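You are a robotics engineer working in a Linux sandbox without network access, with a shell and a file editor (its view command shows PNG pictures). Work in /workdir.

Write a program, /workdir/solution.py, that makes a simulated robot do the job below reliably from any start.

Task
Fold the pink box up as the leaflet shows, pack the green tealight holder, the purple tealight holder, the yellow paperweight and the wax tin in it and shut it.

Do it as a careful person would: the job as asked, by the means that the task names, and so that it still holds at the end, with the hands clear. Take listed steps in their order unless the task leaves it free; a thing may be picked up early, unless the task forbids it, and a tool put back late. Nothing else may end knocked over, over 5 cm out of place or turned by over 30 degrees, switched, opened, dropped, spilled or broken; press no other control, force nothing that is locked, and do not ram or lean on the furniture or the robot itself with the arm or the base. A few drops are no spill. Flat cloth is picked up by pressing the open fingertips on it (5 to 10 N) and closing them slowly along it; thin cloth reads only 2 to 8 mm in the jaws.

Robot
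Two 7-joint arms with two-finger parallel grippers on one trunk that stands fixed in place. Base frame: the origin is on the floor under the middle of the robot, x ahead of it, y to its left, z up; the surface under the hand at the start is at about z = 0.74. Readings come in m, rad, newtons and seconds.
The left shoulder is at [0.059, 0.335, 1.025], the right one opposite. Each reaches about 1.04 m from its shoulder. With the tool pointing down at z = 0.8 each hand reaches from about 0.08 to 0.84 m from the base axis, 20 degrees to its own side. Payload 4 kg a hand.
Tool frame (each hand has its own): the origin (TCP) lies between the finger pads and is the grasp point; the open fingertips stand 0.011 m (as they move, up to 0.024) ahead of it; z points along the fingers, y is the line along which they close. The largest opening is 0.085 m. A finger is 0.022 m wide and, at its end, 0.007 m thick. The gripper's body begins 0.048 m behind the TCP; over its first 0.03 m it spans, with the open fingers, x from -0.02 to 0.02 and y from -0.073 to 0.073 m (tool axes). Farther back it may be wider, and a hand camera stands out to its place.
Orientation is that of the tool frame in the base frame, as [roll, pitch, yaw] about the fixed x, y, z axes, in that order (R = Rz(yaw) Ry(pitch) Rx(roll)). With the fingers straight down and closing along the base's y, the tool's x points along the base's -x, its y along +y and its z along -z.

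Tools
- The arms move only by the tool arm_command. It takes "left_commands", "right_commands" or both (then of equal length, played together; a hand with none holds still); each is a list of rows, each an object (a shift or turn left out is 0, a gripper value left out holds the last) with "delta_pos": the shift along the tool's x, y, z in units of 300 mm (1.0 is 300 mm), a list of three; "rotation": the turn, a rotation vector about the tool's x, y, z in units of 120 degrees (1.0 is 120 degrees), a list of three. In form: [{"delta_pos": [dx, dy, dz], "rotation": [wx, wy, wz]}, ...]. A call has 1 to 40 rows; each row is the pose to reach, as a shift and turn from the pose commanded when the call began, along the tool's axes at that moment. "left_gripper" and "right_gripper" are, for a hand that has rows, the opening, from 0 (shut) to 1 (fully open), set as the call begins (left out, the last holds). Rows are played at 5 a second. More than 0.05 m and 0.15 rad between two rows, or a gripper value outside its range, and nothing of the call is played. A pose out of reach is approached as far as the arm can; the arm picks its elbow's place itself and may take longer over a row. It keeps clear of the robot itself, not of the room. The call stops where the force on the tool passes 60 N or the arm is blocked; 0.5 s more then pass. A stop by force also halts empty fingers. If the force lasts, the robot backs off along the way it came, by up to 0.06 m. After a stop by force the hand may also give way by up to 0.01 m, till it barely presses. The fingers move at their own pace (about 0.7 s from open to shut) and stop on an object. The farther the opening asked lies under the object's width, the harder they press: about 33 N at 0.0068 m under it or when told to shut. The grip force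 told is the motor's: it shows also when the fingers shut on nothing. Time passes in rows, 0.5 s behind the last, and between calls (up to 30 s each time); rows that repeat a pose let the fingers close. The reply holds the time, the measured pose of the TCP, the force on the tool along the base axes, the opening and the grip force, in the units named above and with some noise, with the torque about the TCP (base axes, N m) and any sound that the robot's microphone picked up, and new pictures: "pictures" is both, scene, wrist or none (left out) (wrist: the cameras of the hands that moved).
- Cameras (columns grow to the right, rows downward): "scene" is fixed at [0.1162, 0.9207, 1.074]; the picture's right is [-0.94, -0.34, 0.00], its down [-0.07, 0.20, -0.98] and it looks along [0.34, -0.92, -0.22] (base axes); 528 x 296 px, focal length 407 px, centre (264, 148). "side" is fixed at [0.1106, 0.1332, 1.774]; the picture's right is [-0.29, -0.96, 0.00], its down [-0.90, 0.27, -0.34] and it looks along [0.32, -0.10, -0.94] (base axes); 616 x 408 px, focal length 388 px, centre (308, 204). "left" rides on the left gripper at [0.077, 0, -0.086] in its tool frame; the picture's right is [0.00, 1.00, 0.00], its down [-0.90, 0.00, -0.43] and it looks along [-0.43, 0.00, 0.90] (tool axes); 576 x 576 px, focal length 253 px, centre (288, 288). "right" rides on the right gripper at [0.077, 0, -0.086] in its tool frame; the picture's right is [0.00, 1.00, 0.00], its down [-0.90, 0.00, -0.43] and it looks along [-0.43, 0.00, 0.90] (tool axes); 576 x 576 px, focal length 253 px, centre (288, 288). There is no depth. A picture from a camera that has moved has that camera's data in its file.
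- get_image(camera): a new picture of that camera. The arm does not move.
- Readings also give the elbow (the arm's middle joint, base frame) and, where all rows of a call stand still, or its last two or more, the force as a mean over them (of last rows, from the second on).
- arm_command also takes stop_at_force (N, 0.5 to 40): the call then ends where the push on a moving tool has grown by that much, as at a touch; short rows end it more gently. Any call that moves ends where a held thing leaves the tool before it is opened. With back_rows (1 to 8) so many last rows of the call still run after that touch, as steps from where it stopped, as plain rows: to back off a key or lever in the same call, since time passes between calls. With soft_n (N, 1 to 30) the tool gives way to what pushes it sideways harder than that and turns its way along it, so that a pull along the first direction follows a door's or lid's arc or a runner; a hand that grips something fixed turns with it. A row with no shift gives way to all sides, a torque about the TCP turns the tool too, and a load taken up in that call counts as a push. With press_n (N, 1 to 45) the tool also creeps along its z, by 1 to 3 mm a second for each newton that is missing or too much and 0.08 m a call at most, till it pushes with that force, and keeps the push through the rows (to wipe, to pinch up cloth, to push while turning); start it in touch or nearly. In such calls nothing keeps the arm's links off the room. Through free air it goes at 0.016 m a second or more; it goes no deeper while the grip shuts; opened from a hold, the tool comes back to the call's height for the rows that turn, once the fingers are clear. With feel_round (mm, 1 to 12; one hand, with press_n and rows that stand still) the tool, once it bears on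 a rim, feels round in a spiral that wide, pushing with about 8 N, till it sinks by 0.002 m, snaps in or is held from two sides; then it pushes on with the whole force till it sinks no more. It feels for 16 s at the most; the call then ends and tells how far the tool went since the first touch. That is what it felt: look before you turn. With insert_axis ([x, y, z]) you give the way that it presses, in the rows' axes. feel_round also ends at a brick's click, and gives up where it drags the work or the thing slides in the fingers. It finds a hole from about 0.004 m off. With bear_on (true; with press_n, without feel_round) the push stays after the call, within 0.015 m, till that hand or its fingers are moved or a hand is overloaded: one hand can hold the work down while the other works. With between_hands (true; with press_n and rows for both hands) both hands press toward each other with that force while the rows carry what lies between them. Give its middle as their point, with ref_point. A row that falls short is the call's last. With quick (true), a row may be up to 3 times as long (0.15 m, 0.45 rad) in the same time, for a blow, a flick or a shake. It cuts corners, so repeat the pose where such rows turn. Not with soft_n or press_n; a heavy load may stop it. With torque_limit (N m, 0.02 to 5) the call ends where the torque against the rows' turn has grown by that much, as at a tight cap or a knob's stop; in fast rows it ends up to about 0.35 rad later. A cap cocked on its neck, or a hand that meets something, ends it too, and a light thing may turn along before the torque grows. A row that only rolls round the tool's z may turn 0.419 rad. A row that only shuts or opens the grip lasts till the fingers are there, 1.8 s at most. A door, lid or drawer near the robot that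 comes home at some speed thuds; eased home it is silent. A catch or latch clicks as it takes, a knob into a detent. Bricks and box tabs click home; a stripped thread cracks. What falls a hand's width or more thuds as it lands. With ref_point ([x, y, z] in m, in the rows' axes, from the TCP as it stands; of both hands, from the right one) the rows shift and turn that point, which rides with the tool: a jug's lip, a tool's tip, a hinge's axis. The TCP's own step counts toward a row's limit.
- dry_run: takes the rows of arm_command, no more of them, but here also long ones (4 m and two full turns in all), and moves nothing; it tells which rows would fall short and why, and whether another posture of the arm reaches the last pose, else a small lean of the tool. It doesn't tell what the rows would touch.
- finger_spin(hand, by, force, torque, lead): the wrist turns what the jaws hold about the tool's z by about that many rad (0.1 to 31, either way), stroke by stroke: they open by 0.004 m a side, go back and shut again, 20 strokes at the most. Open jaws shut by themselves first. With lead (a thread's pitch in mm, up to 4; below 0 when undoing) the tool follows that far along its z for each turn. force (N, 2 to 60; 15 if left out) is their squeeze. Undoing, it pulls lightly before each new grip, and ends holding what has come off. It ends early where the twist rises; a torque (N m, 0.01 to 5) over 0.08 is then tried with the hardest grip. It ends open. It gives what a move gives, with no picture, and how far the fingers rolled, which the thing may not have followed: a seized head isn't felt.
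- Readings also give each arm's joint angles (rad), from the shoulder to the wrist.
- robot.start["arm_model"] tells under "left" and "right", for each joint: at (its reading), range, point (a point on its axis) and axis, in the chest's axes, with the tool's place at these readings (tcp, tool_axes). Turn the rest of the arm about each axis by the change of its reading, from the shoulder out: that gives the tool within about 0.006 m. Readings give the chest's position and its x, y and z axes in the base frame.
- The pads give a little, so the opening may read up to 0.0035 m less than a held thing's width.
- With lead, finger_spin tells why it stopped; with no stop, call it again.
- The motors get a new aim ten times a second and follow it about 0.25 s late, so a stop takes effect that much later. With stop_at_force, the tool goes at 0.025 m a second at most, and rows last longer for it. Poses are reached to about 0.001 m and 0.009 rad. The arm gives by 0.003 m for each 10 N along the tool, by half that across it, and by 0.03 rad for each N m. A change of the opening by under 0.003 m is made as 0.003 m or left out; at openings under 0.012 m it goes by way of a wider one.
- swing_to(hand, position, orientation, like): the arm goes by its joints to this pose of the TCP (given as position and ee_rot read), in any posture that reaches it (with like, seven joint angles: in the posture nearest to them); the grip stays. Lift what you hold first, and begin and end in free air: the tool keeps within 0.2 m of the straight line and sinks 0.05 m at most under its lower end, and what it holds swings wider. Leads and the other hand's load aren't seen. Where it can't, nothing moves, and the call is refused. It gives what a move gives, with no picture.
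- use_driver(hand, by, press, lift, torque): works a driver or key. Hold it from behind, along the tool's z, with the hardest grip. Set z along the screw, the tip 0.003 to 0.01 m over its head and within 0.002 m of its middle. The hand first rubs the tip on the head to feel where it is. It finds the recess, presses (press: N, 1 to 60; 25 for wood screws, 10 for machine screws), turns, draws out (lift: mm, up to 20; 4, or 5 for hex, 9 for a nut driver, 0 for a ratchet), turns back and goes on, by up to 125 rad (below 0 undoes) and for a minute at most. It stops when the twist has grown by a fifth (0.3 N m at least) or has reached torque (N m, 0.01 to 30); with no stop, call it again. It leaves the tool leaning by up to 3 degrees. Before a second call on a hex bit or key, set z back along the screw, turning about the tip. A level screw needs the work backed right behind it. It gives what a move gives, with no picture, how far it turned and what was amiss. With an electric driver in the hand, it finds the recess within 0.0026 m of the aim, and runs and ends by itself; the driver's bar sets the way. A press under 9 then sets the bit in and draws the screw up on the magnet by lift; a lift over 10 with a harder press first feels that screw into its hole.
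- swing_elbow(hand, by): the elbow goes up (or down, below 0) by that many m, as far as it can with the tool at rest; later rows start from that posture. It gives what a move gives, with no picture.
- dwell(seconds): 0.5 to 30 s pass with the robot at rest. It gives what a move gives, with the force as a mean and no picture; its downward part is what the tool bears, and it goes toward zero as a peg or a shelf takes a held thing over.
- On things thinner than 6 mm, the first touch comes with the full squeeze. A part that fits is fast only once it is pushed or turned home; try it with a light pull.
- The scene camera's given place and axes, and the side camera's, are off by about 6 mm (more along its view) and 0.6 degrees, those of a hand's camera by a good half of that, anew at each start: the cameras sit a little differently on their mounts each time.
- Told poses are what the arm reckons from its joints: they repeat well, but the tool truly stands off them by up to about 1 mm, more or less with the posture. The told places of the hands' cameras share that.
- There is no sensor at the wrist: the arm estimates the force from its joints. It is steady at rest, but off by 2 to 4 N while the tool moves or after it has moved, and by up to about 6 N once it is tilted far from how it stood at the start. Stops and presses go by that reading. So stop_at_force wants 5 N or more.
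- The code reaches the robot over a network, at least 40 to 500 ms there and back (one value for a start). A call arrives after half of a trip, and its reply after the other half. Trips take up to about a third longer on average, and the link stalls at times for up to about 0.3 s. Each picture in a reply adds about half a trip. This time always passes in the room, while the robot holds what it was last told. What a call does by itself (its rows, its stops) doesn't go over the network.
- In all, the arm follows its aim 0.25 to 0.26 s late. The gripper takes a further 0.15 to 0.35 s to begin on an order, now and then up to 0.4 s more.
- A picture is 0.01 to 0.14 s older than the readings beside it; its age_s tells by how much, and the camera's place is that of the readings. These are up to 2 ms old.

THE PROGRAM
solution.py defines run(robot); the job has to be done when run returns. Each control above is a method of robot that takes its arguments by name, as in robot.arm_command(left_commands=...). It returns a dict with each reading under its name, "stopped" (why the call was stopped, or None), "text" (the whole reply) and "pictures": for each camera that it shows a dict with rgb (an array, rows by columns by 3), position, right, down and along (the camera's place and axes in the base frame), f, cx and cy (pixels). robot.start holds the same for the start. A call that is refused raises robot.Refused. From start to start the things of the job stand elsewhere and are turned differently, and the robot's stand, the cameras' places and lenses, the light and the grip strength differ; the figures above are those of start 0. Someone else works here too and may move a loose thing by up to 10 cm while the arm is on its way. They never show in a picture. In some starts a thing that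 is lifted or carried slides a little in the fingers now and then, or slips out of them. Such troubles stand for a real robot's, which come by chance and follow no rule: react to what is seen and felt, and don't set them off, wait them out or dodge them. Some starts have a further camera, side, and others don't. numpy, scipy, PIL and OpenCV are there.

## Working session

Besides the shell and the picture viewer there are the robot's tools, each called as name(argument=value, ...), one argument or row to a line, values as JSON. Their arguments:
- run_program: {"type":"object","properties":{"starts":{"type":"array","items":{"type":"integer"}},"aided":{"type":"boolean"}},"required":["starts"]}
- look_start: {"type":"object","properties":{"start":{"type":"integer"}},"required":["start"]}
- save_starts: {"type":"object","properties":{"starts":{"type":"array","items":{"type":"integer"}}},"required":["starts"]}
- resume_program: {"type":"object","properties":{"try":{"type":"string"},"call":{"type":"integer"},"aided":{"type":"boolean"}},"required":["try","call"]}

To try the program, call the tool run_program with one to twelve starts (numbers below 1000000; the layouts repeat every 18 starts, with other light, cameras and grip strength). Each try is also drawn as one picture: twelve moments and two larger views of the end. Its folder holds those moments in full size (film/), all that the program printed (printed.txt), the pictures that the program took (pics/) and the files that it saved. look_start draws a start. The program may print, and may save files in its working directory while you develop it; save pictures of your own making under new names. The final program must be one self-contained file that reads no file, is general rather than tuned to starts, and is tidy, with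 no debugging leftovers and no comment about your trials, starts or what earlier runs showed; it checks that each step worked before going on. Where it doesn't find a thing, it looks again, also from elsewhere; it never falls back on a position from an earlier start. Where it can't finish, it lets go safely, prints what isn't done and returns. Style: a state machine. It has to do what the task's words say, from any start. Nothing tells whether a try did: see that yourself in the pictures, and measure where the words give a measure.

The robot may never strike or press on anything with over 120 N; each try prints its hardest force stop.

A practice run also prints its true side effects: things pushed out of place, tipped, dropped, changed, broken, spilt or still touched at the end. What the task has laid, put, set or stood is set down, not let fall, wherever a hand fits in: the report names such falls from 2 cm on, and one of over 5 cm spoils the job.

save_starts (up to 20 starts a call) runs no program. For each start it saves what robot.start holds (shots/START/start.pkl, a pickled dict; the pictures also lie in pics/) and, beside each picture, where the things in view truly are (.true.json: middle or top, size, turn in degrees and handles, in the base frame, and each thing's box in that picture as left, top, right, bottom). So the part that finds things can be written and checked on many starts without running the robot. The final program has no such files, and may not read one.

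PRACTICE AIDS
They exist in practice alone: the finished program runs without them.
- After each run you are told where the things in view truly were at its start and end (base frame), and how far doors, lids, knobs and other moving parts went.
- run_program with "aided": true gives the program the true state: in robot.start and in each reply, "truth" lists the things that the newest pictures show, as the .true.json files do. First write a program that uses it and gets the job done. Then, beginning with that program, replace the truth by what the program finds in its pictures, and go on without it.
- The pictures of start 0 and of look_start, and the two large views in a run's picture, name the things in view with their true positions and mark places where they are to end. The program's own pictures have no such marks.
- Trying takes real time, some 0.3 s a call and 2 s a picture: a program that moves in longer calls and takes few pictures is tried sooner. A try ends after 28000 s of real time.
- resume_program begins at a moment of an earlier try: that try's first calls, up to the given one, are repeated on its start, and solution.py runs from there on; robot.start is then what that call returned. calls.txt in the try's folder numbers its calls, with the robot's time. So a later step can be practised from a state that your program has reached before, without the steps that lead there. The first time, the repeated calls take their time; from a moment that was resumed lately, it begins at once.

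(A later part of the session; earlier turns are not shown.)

```bash
cd /workdir && sed -n 1,560p solution.py
```

```text
"""Fold the pink box, pack four things in it and shut it.

Lengths are in millimetres, angles in degrees and forces in newtons. The box frame has its
origin on the table under the middle of the box's floor, x to the right and y toward the lid.
"""
import re
from collections import namedtuple
from contextlib import suppress
from functools import lru_cache, partial
from itertools import product

import cv2
import numpy as np
from scipy.ndimage import map_coordinates, median_filter
from scipy.optimize import least_squares
from scipy.spatial.distance import cdist
from scipy.spatial.transform import Rotation

HANDS = ('left', 'right')
UP = np.array([0., 0., 1.])
NO_POINTS = np.array([-UP])     # one that nothing comes near
WIDEST = 85.3           # opening of the fingers
HALF_FINGER = 11.       # half the width of a finger
HALF_TIP = 4.2          # half the thickness of two shut fingertips
CAMERA = (77, 0, -86)   # in the tool's frame
UPPER_ARM, FOREARM = 421., 314.
ARM_RADIUS = 62.
SENSES = {'left': (-1, 1, 1, 1, 1, 1, -1), 'right': (1, 1, -1, 1, -1, 1, 1)}   # of the joints' readings
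ELBOWS = (25, 5, 45, -15)       # how far an elbow may be swung outward from straight up, the usual first
NEAREST, REACH = 275., 712.     # from a shoulder to its wrist, with a margin
JOINT_GIVE = np.array([.9, 1.4, 1., .8, .5, 1.5, .5]) * 1e-6    # rad per N mm
TOOL_GIVE = .22         # mm per N
MOST_LAG = 36.          # an arm that lags farther behind its aim counts as blocked
TABLE = 740.
HOVER = TABLE + 130     # height of the TCP over a place of work


class Trouble(Exception):
    """A step did not work."""


# ---------------------------------------------------------------- geometry

def cos_sin(degrees):
    return np.cos(np.radians(degrees)), np.sin(np.radians(degrees))


def heading(degrees):
    return np.array([*cos_sin(degrees), 0.])


def bearing(vector):
    return np.degrees(np.arctan2(vector[1], vector[0]))


def wrap(degrees):
    return (degrees + 180) % 360 - 180


def unit(vector):
    return np.asarray(vector, float) / np.linalg.norm(vector)


def turn(axis, degrees):
    return cv2.Rodrigues(unit(axis) * np.radians(degrees))[0]


def pose(position, axes):
    result = np.eye(4)
    result[:3, :3], result[:3, 3] = axes, position
    return result


def tool_axes(along, camera_side):
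    z = unit(along)
    x = unit(camera_side - z * (camera_side @ z))
    return np.column_stack([x, np.cross(z, x), z])


def moved(frame, points):
    return np.asarray(points, float) @ frame[:3, :3].T + frame[:3, 3]


def shifted(frame, offset):
    return pose(frame[:3, 3] + offset, frame[:3, :3])


def raised(frame, height):
    return shifted(frame, height * UP)


def turn_between(a, b):
    return Rotation.from_matrix(a[:3, :3].T @ b[:3, :3]).as_rotvec()


def blend(a, b, share):
    axes = a[:3, :3] @ Rotation.from_rotvec(turn_between(a, b) * share).as_matrix()
    return pose(a[:3, 3] * (1 - share) + b[:3, 3] * share, axes)


def tilt_to(along):
    """The smallest turn that takes straight down to this direction."""
    axis = np.cross(-UP, along)
    if np.linalg.norm(axis) < 1e-9:
        return np.eye(3)
    return turn(axis, np.degrees(np.arctan2(np.linalg.norm(axis), -along[2])))


def upright(tool):
    """A hand's axes with its lean taken out."""
    return tilt_to(tool[:3, 2]).T @ tool[:3, :3]


def tip_ahead(gap):
    """How far the fingertips stand ahead of the TCP at this opening."""
    return np.sqrt(57.5 ** 2 - (37 - (WIDEST - gap) / 2) ** 2) - 33


def fingertip(point, along, camera_side, gap=0.):
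    """The tool pose that has the middle of the fingertips at this point."""
    axes = tool_axes(along, camera_side)
    return pose(point - axes[:, 2] * tip_ahead(gap), axes)


def slant(right=0., back=0.):
    """The way the fingers point when the hand leans by these angles toward x and y."""
    return unit([-np.tan(np.radians(right)), -np.tan(np.radians(back)), -1])


def pitched(camera, lean):
    """The way the fingers point when the hand leans by this angle away from the side of its camera."""
    c, s = cos_sin(lean)
    return s * heading(camera) - c * UP


@lru_cache
def hand_balls(gap=0.):
    """Middles and radii of balls that make up a hand, in the tool's frame."""
    side, tip = gap / 2, tip_ahead(gap)
    finger = [(5, side + 4, tip - 5, 6), (-5, side + 4, tip - 5, 6), (0, side + 4, tip - 18, 11),
              (0, side + 8, tip - 32, 13), (0, .8 * side + 16, tip - 49, 18), (0, 41 + side / 4, -62, 24)]
    return np.array([(x, sign * y, z, radius) for x, y, z, radius in finger for sign in (1, -1)] + [
        (0, 0, -95, 42), (77, 0, -100, 30), (0, 0, -150, 48), (0, 0, -200, 48), (0, 0, -250, 50), (0, 0, -300, 60)])


def clearance(tool, points, gap=0.):
    """The room between a hand and these points."""
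    balls = hand_balls(gap)
    return np.min(cdist(moved(tool, balls[:, :3]), points) - balls[:, 3:])


def other(hand):
    return HANDS[hand == 'left']


# ---------------------------------------------------------------- arms

class Arms:
    """Moves the two hands and keeps track of what they were told."""

    def __init__(self, robot):
        self.robot = robot
        self.now = dict(robot.start)
        self.model = robot.start['arm_model']
        self.chest = pose(np.array(self.now['chest position']) * 1000, np.array(self.now['chest axes']).T)
        self.aim = {hand: self.pose(hand) for hand in HANDS}
        self.homes = {'left': [430, 260, 1000], 'right': [430, -260, 1000]}
        self.elbows = dict.fromkeys(HANDS, ELBOWS[0])
        self.obstacles = NO_POINTS
        self.clicks = 0

    def pose(self, hand):
        axes = Rotation.from_euler('xyz', self.now[hand + '_ee_rot']).as_matrix()
        return pose(np.array(self.now[hand + '_position']) * 1000, axes)

    def gap(self, hand):
        return self.now[hand + '_opening'] * 1000

    def tip(self, hand):
        return moved(self.pose(hand), [0, 0, tip_ahead(self.gap(hand))])

    def shoulder(self, hand):
        return moved(self.chest, np.array(self.model[hand]['point'][1]) * 1000)

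    def wrist(self, hand, tool):
        model = self.model[hand]
        return tool[:3, 3] - tool[:3, 2] * 1000 * np.linalg.norm(np.subtract(model['tcp'], model['point'][5]))

    def spare_reach(self, hand, tool):
        span = np.linalg.norm(self.wrist(hand, tool) - self.shoulder(hand))
        return min(REACH - span, span - NEAREST)

    def links(self, hand, tool):
        """Where the shoulder, the elbow and the wrist are meant to be with the hand at this pose."""
        shoulder, wrist = self.shoulder(hand), self.wrist(hand, tool)
        axis, span = unit(wrist - shoulder), np.clip(np.linalg.norm(wrist - shoulder), 200, UPPER_ARM + FOREARM - 2)
        along = (UPPER_ARM ** 2 - FOREARM ** 2 + span ** 2) / (2 * span)
        aside = turn(axis, self.elbows[hand] * (-1 if hand == 'left' else 1)) @ unit(UP - axis * axis[2])
        return shoulder, shoulder + along * axis + np.sqrt(UPPER_ARM ** 2 - along ** 2) * aside, wrist

    def posture(self, hand, tool):
        """The joint angles that go with these links. The last one is the wrist's roll."""
        frame, joints = self.chest[:3, :3], []
        for link in (*np.diff(self.links(hand, tool), axis=0), tool[:3, 2]):
            local = unit(link) @ frame
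            joints += [bearing(local), np.degrees(np.arccos(np.clip(local[2], -1, 1)))]
            frame = frame @ turn(UP, joints[-2]) @ turn([0, 1, 0], joints[-1])
        return np.array([*joints, -bearing(-tool[:3, 0] @ frame)])

    def roll(self, hand):
        return np.degrees(self.now[hand + '_joint angles'][6]) * SENSES[hand][6]

    def balls(self, hand, tool):
        """Middles and radii of balls that make up an arm and its hand."""
        shoulder, elbow, wrist = self.links(hand, tool)
        middles = [*np.linspace(shoulder, elbow, 7), *np.linspace(elbow, wrist, 6), *moved(tool, hand_balls()[:, :3])]
        return np.column_stack([middles, [ARM_RADIUS] * 13 + [*hand_balls()[:, 3]]])

    def margin(self, *phases):
        """How far the poses, and those over them, keep from limits, obstacles and the other arm. 25 is ample."""
        margins = []
        for phase in phases:
            bodies = []
            for hand, tools in phase.items():
                tools = [raised(tool, z) for tool in tools for z in (0, max(HOVER - tool[2, 3], 0))]
                *_, pitches, rolls = np.transpose([self.posture(hand, tool) for tool in tools])
                margins += [min(self.spare_reach(hand, tool) for tool in tools) + 20, 165 - max(abs(rolls)),
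                            2 * min(pitches) - 15, 240 - 2 * max(pitches),
                            2 * min(clearance(tool, self.obstacles) for tool in tools) - 5]
                bodies.append(np.vstack([self.balls(hand, tool) for tool in tools]))
            for a, b in zip(bodies, bodies[1:]):
                margins.append(np.min(cdist(a[:, :3], b[:, :3]) - a[:, 3:] - b[:, 3]))
        return 25 - np.linalg.norm(np.minimum(np.array(margins) - 25, 0))

    def choose(self, plan, *options, hands=HANDS):
        """The first combination of the options whose plan of phases has the best margin. Sets the elbows for it."""
        best = -np.inf, None, None
        for choice in product(*options):
            phases = list(plan(*choice))
            for elbows in product(ELBOWS, repeat=len(hands)):
                if best[0] < 24:
                    self.elbows = {**self.elbows, **dict(zip(hands, elbows))}
                    best = max(best, (round(self.margin(*phases)), choice, self.elbows), key=lambda entry: entry[0])
        _, choice, self.elbows = best
        return choice

    def compliance(self, hand):
        """How far the fingertips give to a force, in the present posture."""
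        model, chain, tip = self.model[hand], self.chest, self.tip(hand)
        changes = np.degrees(np.subtract(self.now[hand + '_joint angles'], model['at']))
        result = TOOL_GIVE * np.eye(3)
        for point, axis, change, give in zip(np.array(model['point']) * 1000, model['axis'], changes, JOINT_GIVE):
            lever = np.cross(chain[:3, :3] @ axis, tip - moved(chain, point))
            result += give * np.outer(lever, lever)
            spin = turn(axis, change)
            chain = chain @ pose(point - spin @ point, spin)
        return result

    def pushing(self, hand, tool, force):
        """The pose to command so that the hand, stopped at this one, pushes with this force."""
        lag = self.compliance(hand) @ force
        return shifted(tool, lag / max(np.linalg.norm(lag) / MOST_LAG, 1))

    def push(self, hand):
        """The force that the hand exerts, from how far it lags behind its aim."""
        return np.linalg.solve(self.compliance(hand), self.aim[hand][:3, 3] - self.pose(hand)[:3, 3])

    def take(self, reply):
        self.now.update(reply)
        self.clicks += sum(line.count('click') for line in reply['text'].splitlines() if line.startswith('heard'))

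    def rows(self, paths, step):
        """Equally long lists of poses through the waypoints, within the limits of a row."""
        count = max(len(path) for path in paths.values())
        paths = {hand: [self.aim[hand]] + path + path[-1:] * (count - len(path)) for hand, path in paths.items()}
        rows = {hand: [] for hand in paths}
        for i in range(count):
            parts = max(max(np.linalg.norm(path[i + 1][:3, 3] - path[i][:3, 3]) / step,
                            np.linalg.norm(turn_between(path[i], path[i + 1])) / .14) for path in paths.values())
            parts = max(1, int(np.ceil(parts - 1e-6)))
            for hand, path in paths.items():
                rows[hand] += [blend(path[i], path[i + 1], (k + 1) / parts) for k in range(parts)]
        return rows

    def move(self, paths, gap=None, step=40., rest=0, carrying=False, **options):
        """Plays the waypoints. Returns why a touch or a lost load ended it early, or None."""
        paths = {hand: path if isinstance(path, list) else [path] for hand, path in paths.items()}
        paths = {hand: path + path[-1:] * rest for hand, path in paths.items()}
        restarts = 0
        while all(paths.values()):
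            rows, call = self.rows(paths, step), dict(options)
            for hand in rows:
                call[hand + '_commands'] = [
                    {'delta_pos': ((row[:3, 3] - self.aim[hand][:3, 3]) @ self.aim[hand][:3, :3] / 300).tolist(),
                     'rotation': (np.degrees(turn_between(self.aim[hand], row)) / 120).tolist()}
                    for row in rows[hand][:40]]
                if gap is not None:
                    call[hand + '_gripper'] = float(np.clip(gap / WIDEST, 0, 1))
            before = {hand: np.linalg.norm(self.now[hand + '_force']) for hand in HANDS}
            reply = self.robot.arm_command(**call)
            self.take(reply)
            gap, done, why = None, 40, reply['stopped']
            short = [hand for hand in rows if hand + ' hand out of reach' in reply['text']]
            self.aim.update({hand: self.pose(hand) if hand in short else rows[hand][:40][-1] for hand in rows})
            if why:
                for hand in HANDS:
                    if hand in rows or np.linalg.norm(self.now[hand + '_force']) < before[hand] / 2:
                        self.aim[hand] = self.pose(hand)
                lost = 'left the tool' in why
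                if (lost and carrying) or (not lost and 'stop_at_force' in options):
                    return why
                restarts += 1
                if not lost or restarts > 4:
                    raise Trouble('a move was stopped: ' + why)
                row = re.search(r'in row (\d+)', reply['text'])
                done = min(int(row.group(1)), len(rows[next(iter(rows))])) - 1 if row else 0
            if short:
                raise Trouble('the %s hand does not reach far enough' % short[0])
            paths = {hand: rows[hand][done:] for hand in rows}
        return None

    def grip(self, hand, gap):
        self.move({hand: self.aim[hand]}, gap=gap, rest=3)

    def lift(self, *hands, to):
        """Takes the fingertips straight up to this height, unless they are higher."""
        self.move({hand: raised(self.aim[hand], max(to - self.tip(hand)[2], 0)) for hand in hands})

    def at_home(self, hand, roll):
        """The upright pose at the hand's own side that has this roll."""
        tool = pose(self.homes[hand], tool_axes(-UP, heading(0)))
        return pose(self.homes[hand], turn(UP, np.clip(roll, -155, 155) - self.posture(hand, tool)[6]) @ tool[:3, :3])

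    def go_home(self, *hands):
        self.move({hand: self.straight(hand, self.at_home(hand, self.roll(hand))) for hand in hands})

    def unwind(self, hand, goal):
        """Goes to a pose in free air by the joints, into the posture meant for it; if that is refused, in a line."""
        try:
            self.take(self.robot.swing_to(hand=hand, position=(goal[:3, 3] / 1000).tolist(),
                                          orientation=Rotation.from_matrix(goal[:3, :3]).as_euler('xyz').tolist(),
                                          like=np.radians(self.posture(hand, goal) * SENSES[hand]).tolist()))
            self.aim[hand] = self.pose(hand)
        except self.robot.Refused:
            self.move({hand: self.straight(hand, goal)})

    def swing(self, hand, goal):
        """The turn about the vertical that leads to this attitude the way the wrist allows."""
        change = bearing(upright(goal)[:, 0]) - bearing(upright(self.aim[hand])[:, 0])
        wanted = self.posture(hand, goal)[6] - self.roll(hand)
        return wanted + wrap(change - wanted)

    def turning(self, hand, goal, places):
        """Poses at these places, each given with the share of the turn to the goal's attitude made by then."""
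        swing, start = self.swing(hand, goal), self.aim[hand][:3, 2]
        return [self.over(pose(place, tilt_to(unit(start + (goal[:3, 2] - start) * share)) @ turn(UP, swing * share)
                               @ upright(self.aim[hand]))) for place, share in places]

    def over(self, tool):
        """The pose, raised as far as it takes to keep clear of the obstacles."""
        while clearance(tool, self.obstacles) < 25:
            tool = raised(tool, 5)
        return tool

    def straight(self, hand, goal):
        """Poses along the straight line to the goal."""
        start = self.aim[hand][:3, 3]
        shares = np.linspace(0, 1, int(abs(self.swing(hand, goal)) / 7.5) + 2)[1:]
        return self.turning(hand, goal, [(start + (goal[:3, 3] - start) * share, share) for share in shares])

    def travel(self, hand, goal, height, gap=None):
        """Goes up to this height, round the other hand and down to a pose in free air. Turns the wrist at home."""
        if self.tip(hand)[2] < height - 5:
            self.lift(hand, to=height)
        roll, elbow = self.posture(hand, goal)[6], self.links(hand, self.aim[hand])[1]
        if abs(roll - self.roll(hand)) > 40 or np.linalg.norm(elbow / 1000 - self.now[hand + '_elbow']) > .04:
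            if np.linalg.norm(self.aim[hand][:3, 3] - self.homes[hand]) > 10:
                self.circle(hand, self.at_home(hand, self.roll(hand)))
            self.unwind(hand, self.at_home(hand, roll))
        self.circle(hand, raised(goal, max(height + tip_ahead(0) - goal[2, 3], 0)), goal, gap=gap)
        self.arrive(hand, goal)

    def circle(self, hand, goal, *onward, gap=None):
        """Goes to the goal on an arc round the other hand."""
        centre, own = moved(self.pose(other(hand)), [0, 0, -60])[:2], 90 if hand == 'left' else -90
        a, b = (np.array([np.linalg.norm(tool[:2, 3] - centre), wrap(bearing(tool[:2, 3] - centre) - own), tool[2, 3]])
                for tool in (self.aim[hand], goal))
        length = np.linalg.norm((b - a) * [1, np.radians(max(a[0], b[0])), 1])
        shares = np.linspace(0, 1, int(max(length / 36, abs(self.swing(hand, goal)) / 7.5)) + 2)[1:]
        places = [[*(centre + radius * heading(own + angle)[:2]), z]
                  for radius, angle, z in a + np.outer(shares, b - a)]
        self.move({hand: self.turning(hand, goal, zip(places, shares)) + list(onward)}, gap=gap)

    def arrive(self, hand, goal):
        """Makes sure that a hand in free air stands where it should."""
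        for _ in range(3):
            now = self.pose(hand)
            if np.linalg.norm(now[:3, 3] - goal[:3, 3]) < 2 and np.linalg.norm(turn_between(now, goal)) < .025:
                return
            self.aim[hand] = now
            self.move({hand: goal}, rest=2)
        raise Trouble('the %s hand does not get where it should' % hand)


# ---------------------------------------------------------------- the box and the things

CARD, HALF_CARD = 3., 1.5
SIDE_HINGE, END_HINGE, EAR_HINGE = 86.6, 71.6, 68.2
WALL, LID, LID_HALF, WING, FLAP = 49.2, 132.8, 82.2, 41., 40.7
FRONT = END_HINGE + HALF_CARD
STRADDLE = 62.          # opening of the hand that shuts the lid
WING_PLACES = (205, 215, 195, 224, 183)     # where along the lid a finger can take a wing
GRIP = 7.               # fingertips over the foot of a thing

# width between the fingers, height, place in the box, corners of the top, radius of each patch of colour on it
Thing = namedtuple('Thing', 'width height slot corners radii')
THINGS = {
    'green tealight holder': Thing(52, 22, (33, 28), 36, [25.7]),
    'purple tealight holder': Thing(52, 22, (33, -26), 36, [25.5]),
    'yellow paperweight': Thing(48, 18, (-35, -23), 6, [27.2]),
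    'wax tin': Thing(46, 18, (-35, 31), 36, [19, 19, 19, 22.5]),
}
LOCKED = {'left side': 89.5, 'right side': 89.5, 'left front ear': 90, 'right front ear': 90,
          'front wall': 90, 'wall top': 89, 'inner wall': 91}
ROLLED = {**LOCKED, 'front wall': 85, 'wall top': 13, 'inner wall': 121}

# name: parent, outline in the flat blank, a point on the crease, the crease's direction.
# The floor and the back wall share a crease that stays on the table: their angles are counted from the table.
PANELS = {
    'floor': (None, [(86.6, -71.6), (86.6, 71.6), (-86.6, 71.6), (-86.6, -71.6)], (0, 71.6), (-1, 0)),
    'front wall': ('floor', [(87.5, -120.7), (87.5, -71.6), (-87.5, -71.6), (-87.5, -120.7)], (0, -71.6), (-1, 0)),
    'wall top': ('front wall', [(83.6, -127.6), (83.6, -120.7), (-83.6, -120.7), (-83.6, -127.6)],
                 (0, -120.7), (-1, 0)),
    'inner wall': ('wall top', [(80.6, -174), (83.5, -127.6), (-83.5, -127.6), (-80.6, -174)], (0, -127.6), (-1, 0)),
    'back wall': (None, [(86.6, 71.6), (86.6, 120.8), (-86.6, 120.8), (-86.6, 71.6)], (0, 71.6), (1, 0)),
    'lid': ('back wall', [(82.2, 120.8), (82.2, 253.6), (-82.2, 253.6), (-82.2, 120.8)], (0, 120.8), (1, 0)),
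    'flap': ('lid', [(76.8, 253.6), (65.4, 293.9), (-65.4, 293.9), (-76.8, 253.6)], (0, 253.6), (1, 0)),
    'right tab': ('inner wall', [(62, -177), (64, -174), (33, -174), (35, -177)], (0, -174), (-1, 0)),
    'right side': ('floor', [(135.3, -68.2), (135.3, 68.2), (86.6, 68.2), (86.6, -68.2)], (86.6, 0), (0, -1)),
    'right front ear': ('right side', [(123.6, -127.9), (133.6, -107.5), (133.6, -68.2), (88.5, -68.2),
                                       (88.5, -127.9)], (0, -68.2), (-1, 0)),
    'right back ear': ('right side', [(133.6, 68.2), (133.6, 104), (123.6, 124.8), (88.5, 124.8), (88.5, 68.2)],
                       (0, 68.2), (1, 0)),
    'right wing': ('lid', [(82.2, 127), (90, 129), (100, 135.5), (111, 149), (122.8, 174), (122.8, 231.5),
                           (82.2, 246.9)], (82.2, 0), (0, -1)),
}
PANELS.update({
    name.replace('right', 'left'): (parent.replace('right', 'left'), [(-x, y) for x, y in outline[::-1]],
                                    (-point[0], point[1]), (axis[0], -axis[1]))
    for name, (parent, outline, point, axis) in PANELS.items() if name.startswith('right')})


def panel_frames(box, creases):
    """For each panel, what takes its points from the flat blank to the folded box."""
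    frames = {None: box}
    for name, (parent, _, point, axis) in PANELS.items():
        spin, point = turn([*axis, 0], creases[name]), np.array([*point, HALF_CARD])
        frames[name] = frames[parent] @ pose(point - spin @ point, spin)
    return np.array([frames[name] for name in PANELS])


def hangs_on(name, panel):
    return name is not None and (name == panel or hangs_on(PANELS[name][0], panel))


def borders(outline):
    """The start, the end and the outward normal of each edge."""
    corners = np.array([(*corner, 0.) for corner in outline])
    return [(a, b, unit(np.cross(b - a, UP))) for a, b in zip(corners, np.roll(corners, -1, axis=0))]


def covers(outline, point):
    return all((point - a) @ normal < 0 for a, _, normal in borders(outline))


def slab(outline):
    """The planes round a panel, as normal, offset and whether it is pink there: faces and creases are, cuts not."""
    return np.array([(*UP, CARD, 1), (*-UP, 0, 1)] + [
        (*normal, a @ normal, any(covers(panel[1], (a + b) / 2 + normal / 3) for panel in PANELS.values()))
        for a, b, normal in borders(outline)])


OUTLINES = [outline for _, outline, _, _ in PANELS.values()]
SLABS = [slab(outline) for outline in OUTLINES]
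# Points on the panels, each as the panel's number and the place in the blank; on the rims also the rim's direction
RIMS = np.array([(i, *(a + unit(b - a) * way + z * UP), *unit(b - a))
                 for i, outline in enumerate(OUTLINES) for a, b, _ in borders(outline)
                 for way in np.arange(4, np.linalg.norm(b - a) - 3, 5) for z in (0, CARD)])
FACES = np.array([(i, x, y, CARD) for x in range(-128, 129, 16) for y in range(-168, 290, 16)
                  for i, outline in enumerate(OUTLINES) if covers(outline, (x, y, 0))])


def rims_on(name):
    """The rims that move with a panel."""
    return RIMS[np.array([hangs_on(panel, name) for panel in PANELS])[RIMS[:, 0].astype(int)]]


def placed(frames, points, ahead=0.):
    """Where points of the blank are in the room, or the points so far ahead of them along their rims."""
    frames = frames[points[:, 0].astype(int)]
    flat = points[:, 1:4] + ahead * points[:, -3:]
    return np.einsum('nij,nj->ni', frames[:, :3, :3], flat) + frames[:, :3, 3]


# ---------------------------------------------------------------- seeing

def disc(size):
    return cv2.getStructuringElement(cv2.MORPH_ELLIPSE, (size, size))


def sample(image, pixels, outside=0):
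    return map_coordinates(image, [pixels[..., 1], pixels[..., 0]], order=1, cval=outside, output=np.float32)


class View:
    """A picture from a hand's camera, with its colours sorted."""

    def __init__(self, hand, picture, mount):
        self.hand, self.focal = hand, picture['f']
        self.centre = np.array([picture['cx'], picture['cy']]) - .5
        self.told = pose(np.array(picture['position']) * 1000,
                         np.column_stack([picture[axis] for axis in ('right', 'down', 'along')]))
        self.correct(mount)
        red, green, blue = cv2.split(cv2.GaussianBlur(np.float32(picture['rgb']), (0, 0), .7))
        self.light = total = red + green + blue + 60
        self.pink, warm = (red + blue - 2 * green) / total, (red - blue) / total
        self.card = np.uint8((self.pink > np.where(red > 250, .015, .05)) & (warm > .015) & (red > 65))
        self.bare = np.uint8((self.pink > -.1) & (self.pink < .015) & (warm > .05) & (red > 90))
        self.hidden = cv2.dilate(cv2.morphologyEx(1 - (self.card | self.bare), cv2.MORPH_OPEN, disc(15)), disc(7))
        yellow = warm - 2 * self.pink
        wood = np.percentile(yellow[self.bare > 0], 75) if self.bare.any() else .2
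        label = [(warm < -limit) & (self.pink > 0) & (self.pink + warm < 0) for limit in (.1, .06, .035)]
        glare = cv2.connectedComponents(np.uint8(label[-1] | (warm < .02) & (blue > 200)))[1]
        self.colours = dict(zip(THINGS, (
            [(self.pink < -.075) & (warm < .085) & (warm > -.04)],
            [(self.pink > .06) & (warm < .015) & (self.pink + warm > .03) & (blue > 48)],
            [(yellow > wood + .085) & (warm > .09) & (self.pink < -.045) & (red > green)],
            [*label, np.isin(glare, glare[label[-1]])])))

    def correct(self, mount):
        self.camera = self.told @ pose(mount[:3], Rotation.from_rotvec(mount[3:], degrees=True).as_matrix())

    def project(self, points):
        local = (points - self.camera[:3, 3]) @ self.camera[:3, :3]
        return self.centre + self.focal * local[..., :2] / np.maximum(local[..., 2:], 1e-3)

    def rays(self, pixels):
        return np.column_stack([(pixels - self.centre) / self.focal, np.ones(len(pixels))]) @ self.camera[:3, :3].T

    def ground(self, pixel, z):
        ray = self.rays(pixel[None])[0]
        return self.camera[:3, 3] + ray * (z - self.camera[2, 3]) / min(ray[2], -1e-3)

    def expected(self, frames, pixels):
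        """Whether these pixels would be pink with the panels in these frames."""
        rays, depth, pink = self.rays(pixels), np.full(len(pixels), np.inf), np.zeros(len(pixels))
        for frame, planes in zip(frames, SLABS):
            normals = planes[:, :3] @ frame[:3, :3].T
            slopes = rays @ normals.T + 1e-12
            ways = (planes[:, 3] - normals @ (self.camera[:3, 3] - frame[:3, 3])) / slopes
```

```bash
cd /workdir && sed -n 560,1080p solution.py
```

```text
            ways = (planes[:, 3] - normals @ (self.camera[:3, 3] - frame[:3, 3])) / slopes
            entries = np.where(slopes < 0, ways, 0)
            entry = entries.max(axis=1)
            hit = (entry > 0) & (entry < depth) & (entry < np.where(slopes > 0, ways, np.inf).min(axis=1))
            depth[hit], pink[hit] = entry[hit], planes[entries[hit].argmax(axis=1), 4]
        return pink

    def edges(self, frames, window, rims=RIMS):
        """Looks so many pixels round the rims for the end of the pink.

        Returns the rims found, their pixels, the normals there and the number of rims missed."""
        pixels = self.project(placed(frames, rims))
        normals = (self.project(placed(frames, rims, 1)) - pixels)[:, ::-1] * (1, -1)
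        normals /= np.linalg.norm(normals, axis=1, keepdims=True) + 1e-9
        shown = sample(self.hidden, pixels, 1) == 0
        rims, pixels, normals = rims[shown], pixels[shown], normals[shown]
        step = sum(np.sign(-way) * self.expected(frames, pixels + way * normals) for way in (-2.5, -.4, .4, 2.5))
        shown = abs(step) == 2
        rims, pixels, normals = rims[shown], pixels[shown], normals[shown] * step[shown, None] / 2
        ways = np.arange(-window - 1.5, window + 1.6, .5)
        lines = pixels[:, None] + ways[:, None] * normals[:, None]
        pink = sample(self.pink, lines, np.nan)
        drops = np.nan_to_num(pink[:, :-4] - pink[:, 4:]) * (sample(self.card, lines[:, :-4]) > .3)
        peaks = (drops[:, 1:-1] >= drops[:, :-2]) & (drops[:, 1:-1] > drops[:, 2:]) & (drops[:, 1:-1] > .025)
        peaks &= sample(self.hidden, lines[:, 3:-3], 1) == 0
        best = np.argmax(peaks * drops[:, 1:-1] / (1 + (ways[3:-3] / window) ** 2), axis=1)
        before, top, after = (drops[np.arange(len(best)), best + k] for k in range(3))
        way = ways[best + 3] + (after - before) / (8 * top - 4 * before - 4 * after + 1e-9)
        found = peaks.any(axis=1)
        return rims[found], (pixels + way[:, None] * normals)[found], normals[found], np.sum(~found)

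    def spots(self, name):
        """Each patch of a thing's colour and size, as its misfit, its place and the direction of a corner."""
        thing, directions = THINGS[name], np.array(cos_sin(np.arange(0, 360, 15)))
        masks = [cv2.morphologyEx(cv2.morphologyEx(np.uint8(mask), cv2.MORPH_OPEN, disc(2)), cv2.MORPH_CLOSE, disc(7))
                 for mask in self.colours[name]]
        contours = [(contour, radius) for mask, radius in zip(masks, thing.radii)
                    for contour in cv2.findContours(mask, cv2.RETR_EXTERNAL, cv2.CHAIN_APPROX_SIMPLE)[0]]
        for contour, radius in contours:
            middle, size = cv2.minEnclosingCircle(contour)
            start = self.ground(np.array(middle), TABLE + thing.height)
            scale = (start - self.camera[:3, 3]) @ self.camera[:3, 2] / self.focal
            if not .7 < size * scale / radius < 1.8 or np.linalg.norm(start[:2] - (450, 0)) > 560:
                continue
            if cv2.contourArea(contour) < .6 * cv2.contourArea(cv2.convexHull(contour)):
                continue

            def misfit(values):
                rim = values[:2] + radius * np.transpose(
                    cos_sin(values[2] + np.linspace(0, 360, thing.corners, endpoint=False)))
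                foot = thing.height * (1 + np.sin(values[3])) / 2
                points = np.array([(*corner, TABLE + z) for corner in rim for z in (foot, thing.height)])
                return scale * ((self.project(points) @ directions).max(0) - (contour[:, 0] @ directions).max(0))

            fit = min((least_squares(misfit, [*start[:2], corner, 0], loss='soft_l1', ftol=1e-3)
                       for corner in ((0, 20, 40) if thing.corners == 6 else (0,))), key=lambda fit: fit.cost)
            yield np.mean(abs(fit.fun)), np.array([*fit.x[:2], TABLE]), fit.x[2]


class Eyes:
    """Keeps a model of the box and the things, fitted to the pictures."""

    def __init__(self, arms):
        self.arms = arms
        self.box = pose([450, 0, TABLE], np.eye(3))
        self.sag = np.eye(4)
        self.creases = dict.fromkeys(PANELS, 0.)
        self.loose = set()
        self.mounts = dict.fromkeys(HANDS, np.zeros(6))
        self.things = {}
        self.overviews = []

    def look(self, hand):
        return View(hand, self.arms.robot.get_image(camera=hand)['pictures'][hand], self.mounts[hand])

    def frames(self):
        return panel_frames(self.box @ self.sag, self.creases)

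    def settle(self, creases):
        """Takes these creases to be held at these angles from now on."""
        self.creases.update(creases)
        self.loose -= set(creases)

    def support(self, views, window=1.5, rims=RIMS):
        """How many of the rims that the views should show are there, and how many are not."""
        edges = [view.edges(self.frames(), window, rims) for view in views]
        return sum(len(found) for found, *_ in edges), sum(missed for *_, missed in edges)

    def fit(self, views, windows, calibrate=False):
        """Moves the model onto the edges in the views: the box, its loose creases and perhaps the camera's mount."""
        names = sorted(self.loose)
        start = np.array([*self.box[:2, 3], bearing(self.box[:, 0]), 0, 0, 0,
                          *(self.creases[name] for name in names)] + [0] * 6 * calibrate)
        spread = np.array([8, 8, 3, .5, .07, .07] + [3] * len(names) + [3, 3, 3, .3, .3, .3] * calibrate)

        def adopt(values):
            self.box = pose([*values[:2], TABLE], turn(UP, values[2]))
            self.sag = pose(values[3] * UP, Rotation.from_euler('xy', values[4:6], degrees=True).as_matrix())
            self.creases.update(zip(names, values[6:]))
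            for view in views * calibrate:
                self.mounts[view.hand] = values[-6:]
                view.correct(values[-6:])
            return self.frames()

        def misfit(values, edges):
            frames = adopt(values)
            return np.concatenate([np.sum((view.project(placed(frames, rims)) - pixels) * normals, axis=1)
                                   for view, (rims, pixels, normals, _) in zip(views, edges)]
                                  + [(values - start) / spread])

        values = start
        for window in windows:
            edges = [view.edges(adopt(values), window) for view in views]
            values = least_squares(misfit, values, args=(edges,), loss='cauchy', f_scale=window / 3,
                                   x_scale=spread, ftol=1e-3).x
        adopt(values)

    def match(self, views):
        """Fits the box, from near and from afar, and checks that the views bear the better result out."""
        results, before = [], (self.box, self.sag, dict(self.creases))
        for windows in ((6, 3, 2), (24, 16, 8, 4, 2)):
            self.box, self.creases = before[0], dict(before[2])
            self.fit(views, windows)
            results.append((*self.support(views, 2), self.box, self.sag, self.creases))
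        found, missed, *after = max(results, key=lambda result: result[0] - result[1])
        good = found >= max(20, 3 * missed)
        self.box, self.sag, self.creases = after if good else before
        if not good:
            raise Trouble('the box is not seen where it should be')

    def track(self, hand):
        view = self.look(hand)
        self.match([view])
        for name in THINGS:
            self.find([view], name, 1.2)

    def calibrate(self, views):
        """Finds the flat blank, and from views at several rolls of each wrist how the cameras sit on their mounts."""
        self.search(views[:2])
        for hand in HANDS:
            own = [view for view in views if view.hand == hand]
            self.fit(own, (16, 10, 6, 3, 2), calibrate=True)
            for view in own:
                found, missed = self.support([view])
                if found < max(40, 5 * missed):
                    raise Trouble('the flat box is not seen')

    def search(self, views):
        """Tries all places and turns on the table for the one at which the box covers most pink and least wood."""
        cell, rim = 6, 52
        points = placed(panel_frames(np.eye(4), self.creases), FACES)
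        levels = np.round(points[:, 2] / 12).astype(int)
        x, y = np.mgrid[-60:1110:cell, -660:660:cell]
        table = np.dstack([x, y, np.full_like(x, TABLE)])
        maps = {level: sum(sample(view.card - 2. * view.bare, view.project(table + 12 * level * UP)) for view in views)
                for level in set(levels)}
        best = -np.inf
        for yaw in range(0, 360, 4):
            cells = np.round(points @ turn(UP, yaw).T / cell).astype(int)
            score = sum(maps[level][rim + i:i - rim, rim + j:j - rim] for (i, j, _), level in zip(cells, levels))
            if score.max() > best:
                best, index = score.max(), tuple(np.add(np.unravel_index(score.argmax(), score.shape), rim))
                self.box = pose([x[index], y[index], TABLE], turn(UP, yaw))

    def scan(self, views, choices):
        """Sets some creases to those of the angles to choose from at which the views show most of the rims."""
        def score(angles):
            self.creases.update(zip(choices, angles))
            return np.dot(self.support(views, 5), (1, -2))

        self.creases.update(zip(choices, max(product(*choices.values()), key=score)))
        self.loose.update(choices)

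    def measure(self, views, name):
        """The angle of a crease. Checks that the views show the rims that hang on it there."""
        rims = rims_on(name)
        _, _, point, axis = PANELS[name]
        lever = np.max(abs((rims[:, 1:3] - point) @ (axis[1], -axis[0])))
        before = self.box, dict(self.creases)
        self.scan(views, {name: np.arange(0, 130, np.degrees(3 / lever))})
        self.fit(views, (6, 4, 2))
        found, missed = self.support(views, 3, rims)
        if found < 5 + missed:
            self.box, self.creases = before
            raise Trouble('the %s is not seen' % name)
        return self.creases[name]

    def overhang(self, view):
        """The share of the largest patch of pink that lies outside the model."""
        patches = cv2.connectedComponents(view.card)[1]
        pixels = np.argwhere(patches == np.argmax(np.bincount(patches[patches > 0], minlength=1)))[::7, ::-1]
        return 1 - np.mean(view.expected(self.frames(), pixels))

    def find(self, views, name, most=2.2):
        """Notes where a thing lies. Tells whether a view shows it."""
        spots = [spot for view in views for spot in view.spots(name) if spot[0] < most]
        if spots:
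            _, place, corner = min(spots, key=lambda spot: spot[0])
            self.things[name] = place, corner + 30 if THINGS[name].corners == 6 else None
        return bool(spots)

    def card_points(self):
        return placed(self.frames(), np.vstack([RIMS[::5, :4], FACES]))

    def tray_points(self):
        """Points along the rims of the tray while it is tipped up."""
        return placed(self.frames(), rims_on('floor')[::4]) if self.creases['floor'] > 10 else NO_POINTS

    def thing_points(self, *but):
        """Points round the tops of the things."""
        return np.array([place + THINGS[name].width / 2 * heading(angle) + z * UP
                         for name, (place, _) in self.things.items() if name not in but
                         for angle in range(0, 360, 20) for z in (8, THINGS[name].height)] + [*NO_POINTS])

    def free_ahead(self, views):
        """How far the bare table goes on in front of the box. What lies beyond its edge is darker."""
        ways = np.arange(20, 180, 2)

        def run(view, x):
            pixels = view.project(moved(self.box, [(x, -END_HINGE - way, 0) for way in ways]))
            light, bare = (median_filter(sample(image, pixels), 13, mode='nearest')
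                           for image in (view.light, view.bare))
            table = (light > .85 * np.maximum.accumulate(light)) & (bare > .3)
            return ways[np.argmin([*table[:-1], False])]

        return min(max(run(view, x) for view in views) for x in (-88, -44, 0, 44, 88))

    def clutter(self, points):
        """The share of these points that no overview shows to lie in front of the bare table or the card."""
        return np.mean(sum(sample(view.bare | view.card, view.project(points)) for view in self.overviews) < .5)


# ---------------------------------------------------------------- the job

class Section:
    """Poses of a shut finger in the upright plane across a crease that lies on the table."""

    def __init__(self, box, hinge, outward, length, camera_inward, tilt=0.):
        self.frame = box @ pose([*hinge, 0], turn(UP, outward))
        self.length, self.camera = length, 1 if camera_inward else -1
        self.tilt = turn([1, 0, 0], tilt)

    def finger(self, out, up, lean=0.):
        """The lower edge of the finger's inner side stands this far out from the crease and this high."""
        c, s = cos_sin(lean)
        along, face = self.tilt @ [-s, 0, -c], self.tilt @ [-c, 0, s]
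        edge = np.array([out, 0, up + HALF_TIP * abs(self.tilt[2, 1])])
        return self.frame @ fingertip(edge - HALF_FINGER * face, along, self.camera * face)

    def place_of(self, tool):
        """How far out and how high an upright finger stands."""
        tips = [moved(np.linalg.inv(self.frame) @ t, [0, 0, tip_ahead(0)]) for t in (tool, self.finger(0, 0))]
        return (tips[0] - tips[1])[[0, 2]]

    def behind(self, angle):
        """The finger lies against the outer face of the panel at this angle."""
        lean = np.interp(angle, [30, 90, 130, 160], [0, 15, 15, 10])
        steep = angle >= 90 - lean
        radius = self.length - np.interp(angle, [120, 160], [10, 3]) * steep
        c, s = cos_sin(angle)
        place = np.array([radius * c + HALF_CARD * s, HALF_CARD + radius * s - HALF_CARD * c])
        overlap = 0 if steep else np.interp(angle, [40, 70], [16, 10])
        return self.finger(*(place - overlap * np.array(cos_sin(lean))[::-1]), lean)

    def extent(self, peak):
        return [self.finger(self.length + 8, 0), self.finger(self.length + 8, 80), self.behind(peak)]


def ear_point(angle, out, high):
    """Distance from the box's middle and height of a point on a folded ear, with the side at this angle."""
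    c, s = cos_sin(angle)
    return SIDE_HINGE + high * c - out * s, HALF_CARD + high * s + out * c


def tray_point(tilt, y, z):
    """Distance from the back crease and height of a point of the tray, with the tray tipped up this far."""
    c, s = cos_sin(tilt)
    return (END_HINGE - y) * c - (z - HALF_CARD) * s, HALF_CARD + (END_HINGE - y) * s + (z - HALF_CARD) * c


def lid_point(wall, lid, along, inside=0.):
    """y and z of a point on the lid, with the back wall and the lid at these angles."""
    (c, s), (c2, s2) = cos_sin(wall), cos_sin(wall + lid)
    return np.array([END_HINGE + WALL * c + along * c2 - inside * s2, HALF_CARD + WALL * s + along * s2 + inside * c2])


def on_lid(lid, inset):
    """The point on the lid's outside this far from its end, with the back wall up."""
    return lid_point(90, lid, LID - inset, -HALF_CARD)


def behind_lid(wall, lid):
    """Where an upright finger takes the lid's end from behind."""
    y, z = lid_point(wall, lid, LID, -HALF_CARD)
    return np.array([y, max(z - 14, WALL + 12)])


def tucking(slope):
    """Where the rear finger holds the lid this far open while the front one keeps the flap upright."""
    y = lid_point(90, 90 - slope, LID)[0] + STRADDLE
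    return np.array([y, WALL + CARD + (END_HINGE - y) * np.tan(np.radians(slope))])


class Job:
    def __init__(self, robot):
        self.arms = Arms(robot)
        self.eyes = Eyes(self.arms)
        self.pressing = {}
        self.bent = []
        self.packed = set()

    # ------------------------------------------------------------ places

    def at(self, point, along=-UP, camera=-90, gap=0.):
        """A tool pose from the fingertips' place, their direction and the camera's side in the box frame."""
        return self.eyes.box @ fingertip(np.array(point, float), along, heading(camera), gap)

    def resting(self, point, along=-UP, camera=-90):
        """The pose of a shut finger whose lowest corner touches at this point."""
        tool = self.at(point, along, camera)
        return shifted(tool, tool[:3, :2] @ (np.clip(tool[2, :2] * 20, -1, 1) * (HALF_FINGER, HALF_TIP)))

    def height(self, z):
        return TABLE + z

    def side(self, hand):
        """+1 for the hand on the box's right, -1 for the one on its left."""
        return 1 if (self.eyes.box[1, 0] > 0) == (hand == 'left') else -1

    def outward(self, hand):
        return 90 - 90 * self.side(hand)

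    def panel(self, hand, name):
        return ('right ' if self.side(hand) > 0 else 'left ') + name

    # ------------------------------------------------------------ small moves

    def approach(self, hand, goal, gap=0., height=90):
        """Goes over the pose that goal() gives, looks at the box from there and corrects the place."""
        for _ in range(3):
            tool = goal()
            hover = raised(tool, max(self.height(height) + tip_ahead(gap) - tool[2, 3], 0))
            self.arms.travel(hand, hover, self.height(height), gap)
            self.eyes.track(hand)
            if np.linalg.norm(goal()[:3, 3] - tool[:3, 3]) < 12:
                self.arms.move({hand: shifted(hover, goal()[:3, 3] - tool[:3, 3])})
                return
        raise Trouble('the box does not stay where it is')

    def bear(self, hand, tool, force, brace=None):
        """Presses down at this pose, and a little toward a side if braced. Checks that something is there."""
        arms = self.arms
        arms.move({hand: raised(tool, 6)})
        self.pressing[hand] = tool
        arms.move({hand: [tool, arms.pushing(hand, tool, -.6 * force * UP)]}, step=5, rest=1)
        sunk = tool[2, 3] - arms.pose(hand)[2, 3]
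        if not -4 < sunk < 3 + force / 20:
            raise Trouble('the %s hand finds no hold at the expected height' % hand)
        aside = 0 * UP if brace is None else 8 * self.eyes.box[:3, :3] @ heading(brace)
        arms.move({hand: arms.pushing(hand, raised(tool, -sunk), aside - force * UP)}, step=5, rest=1)

    def hold(self, hand, point, along, camera, force=40, brace=None, height=90):
        self.approach(hand, lambda: self.resting(point, along, camera), height=height)
        self.bear(hand, self.resting(point, along, camera), force, brace)

    def let_go(self, *hands):
        """Eases off without dragging the box."""
        paths = {hand: [self.arms.pose(hand), raised(self.arms.pose(hand), 6)]
                 for hand in hands if self.pressing.pop(hand, None) is not None}
        if paths:
            self.arms.move(paths, step=8)

    def retreat(self, *hands):
        """Takes the hands up and out to their own sides."""
        x, y = self.eyes.box[:2, 3]
        self.arms.homes = {hand: [np.clip(x, 420, 470), y + aside, self.height(215)]
                           for hand, aside in zip(HANDS, (265, -265))}
        self.arms.obstacles = self.eyes.tray_points()
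        self.let_go(*hands)
        self.arms.lift(*hands, to=self.height(100))
        self.arms.go_home(*hands)
        self.arms.elbows.update(dict.fromkeys(hands, ELBOWS[0]))

    def view_from(self, hand, x, y):
        """Shifts a hand till its camera is over this place."""
        self.arms.lift(hand, to=self.height(110))
        way = moved(self.eyes.box, (x, y, 0)) - moved(self.arms.aim[hand], CAMERA)
        self.arms.move({hand: shifted(self.arms.aim[hand], way * (1, 1, 0))})

    def stands(self, hand, name, low, high):
        """Looks at a crease and checks its angle."""
        self.arms.lift(hand, to=self.height(110))
        angle = self.eyes.measure([self.eyes.look(hand)], name)
        if not low <= angle <= high:
            raise Trouble('the %s stands at %.0f degrees' % (name, angle))

    def overview(self, x=470, y=160, camera=85):
        """Takes both hands high over the table, with the cameras so far outward, and looks."""
        for hand, side in zip(HANDS, (1, -1)):
            self.arms.unwind(hand, pose([x, side * y, self.height(260)], tool_axes(-UP, heading(side * camera))))
        self.arms.move(self.arms.aim, gap=0, rest=2)
        views = [self.eyes.look(hand) for hand in HANDS]
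        self.eyes.overviews = self.eyes.overviews[-6:] + views
        return views

    def take_stock(self):
        """Finds the box again from above, with the creases last worked on, and the things."""
        eyes, views = self.eyes, self.overview() + self.overview(430, 200, 0)
        for searching in (False, True):
            try:
                if searching:
                    eyes.search(views)
                    eyes.fit(views, (16, 10, 6, 3))
                if 'lid' in self.bent:
                    eyes.scan(views, {'back wall': range(20, 95, 7), 'lid': range(-3, 97, 3)})
                for name in ['floor', 'back wall'] * ('floor' in eyes.loose) + self.bent:
                    eyes.measure(views, name)
                eyes.match(views)
                break
            except Trouble:
                if searching:
                    raise
        for name in THINGS:
            eyes.find(views, name)
        self.retreat(*HANDS)

    def withdraw(self):
        """Lets go of whatever the hands pinch or press and takes them out of the way, as far as that works."""
        arms = self.arms
        for hand in HANDS:
            with suppress(Trouble, arms.robot.Refused):
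                arms.aim[hand] = arms.pose(hand)
                if 1 < arms.gap(hand) < 22:
                    arms.grip(hand, arms.gap(hand) + 18)
        for hand in sorted(HANDS, key=lambda hand: hand in self.pressing):
            top = next((z for z in (230, 180, 140) if arms.spare_reach(hand, raised(arms.aim[hand], self.height(z)
                                                                                    - arms.tip(hand)[2])) > 0), 100)
            for step in (self.let_go, partial(arms.lift, to=self.height(top)), arms.go_home):
                with suppress(Trouble, arms.robot.Refused):
                    step(hand)

    def seek(self, name):
        """Looks for a thing from one place after the other."""
        for station in ((470, 160, 85), (400, 330, 0), (570, 280, 40), (380, 200, -85)):
            if self.eyes.find(self.overview(*station), name):
                return
        raise Trouble('the %s is nowhere to be seen' % name)

    def room(self, section):
        """The room that the things leave to a finger at the edge of a panel."""
        return min(clearance(section.finger(section.length + 7, 0), self.eyes.thing_points()), 12)

    def find_edge(self, hand, section):
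        """Stands the finger on the table against the edge of a flat panel, and sets the section by what it felt."""
        arms, length = self.arms, section.length

        def sound(out, top):
            """The height of the table, felt beside the card or, where the card overhangs the table, on it."""
            arms.move({hand: [raised(arms.aim[hand], 15), section.finger(out, 35), section.finger(out, top + 5)]})
            arms.move({hand: section.finger(out, top - 4)}, step=4, rest=1)
            return section.place_of(arms.pose(hand))[1] - top

        if self.room(section) < 2:
            raise Trouble('a thing lies where the finger has to go')
        floor = sound(length + 7, 0)
        if floor < -2.8:
            floor = sound(-12, CARD) + 1.2
            arms.move({hand: [section.finger(*place) for place in ((-12, 20), (length + 7, 20), (length + 7, 4))]})
        arms.move({hand: [section.finger(out, floor - 1) for out in (length + 7, length - 5)]}, step=4, rest=1)
        edge = section.place_of(arms.pose(hand))[0] - length
        if abs(floor) > 3.2 or abs(edge) > 4.5:
            raise Trouble('the finger does not find the edge of the card')
        section.frame = shifted(section.frame, section.frame[:3, :3] @ [edge, 0, floor])

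    def crimp(self, hand, section, top):
        """Lifts a flat panel: the finger pushes hard on its edge and takes that along the arc."""
        arms, length = self.arms, section.length

        def arc(angle, force):
            c, s = cos_sin(angle)
            push = np.interp(angle, [54, 75], [force, force / 2]) * section.frame[:3, :3] @ [-c, 0, -s]
            return arms.pushing(hand, section.finger(length * c, length * s - 1.5), push)

        for force in (17, 21, 25):
            self.find_edge(hand, section)
            arms.move({hand: arc(0, force)}, step=4)
            arms.move({hand: [arc(angle, force) for angle in [*np.arange(1.5, 24, 1.5), *np.arange(24, 40, 2.5)]]})
            if np.linalg.norm(arms.push(hand)) > 4:
                arms.move({hand: [arc(angle, force) for angle in np.arange(42, top + 1, 3)]
                           + [arc(top - 12, force * .6), arc(top * .6, 0)]})
                arms.move({hand: section.finger(*(length + 6) * np.array(cos_sin(top * .5)))})
                return
        raise Trouble('the finger slips off the edge of the card')

    def fold_panel(self, hand, section, name, peak):
        """Lifts a flat panel, goes under it and bends it far over, so that it springs back to where it should."""
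        length, self.bent = section.length, [name]
        if self.eyes.creases[name] < 12:
            self.crimp(hand, section, 66)
        path = [section.finger(length + 6, 25), section.finger(length + 4, 4)]
        self.arms.move({hand: path + [section.behind(angle) for angle in np.arange(30, peak + 1, 5)]}, rest=1)
        path = [section.behind(angle) for angle in np.arange(peak - 10, .57 * peak - 12, -10)]
        self.arms.move({hand: path + [section.finger(length, 55), section.finger(length + 7, 90)]})

    # ------------------------------------------------------------ states

    def survey(self):
        for hand in HANDS:
            self.arms.unwind(hand, self.arms.at_home(hand, 0))
        views = [view for camera in (85, 0, -85) for view in self.overview(camera=camera)]
        self.eyes.calibrate(views)
        for name in THINGS:
            if not self.eyes.find(views, name):
                self.seek(name)
        self.retreat(*HANDS)

    def fold_side(self, hand):
        side, name = self.side(hand), self.panel(hand, 'side')
        if self.eyes.creases[name] > 55:
            return
```

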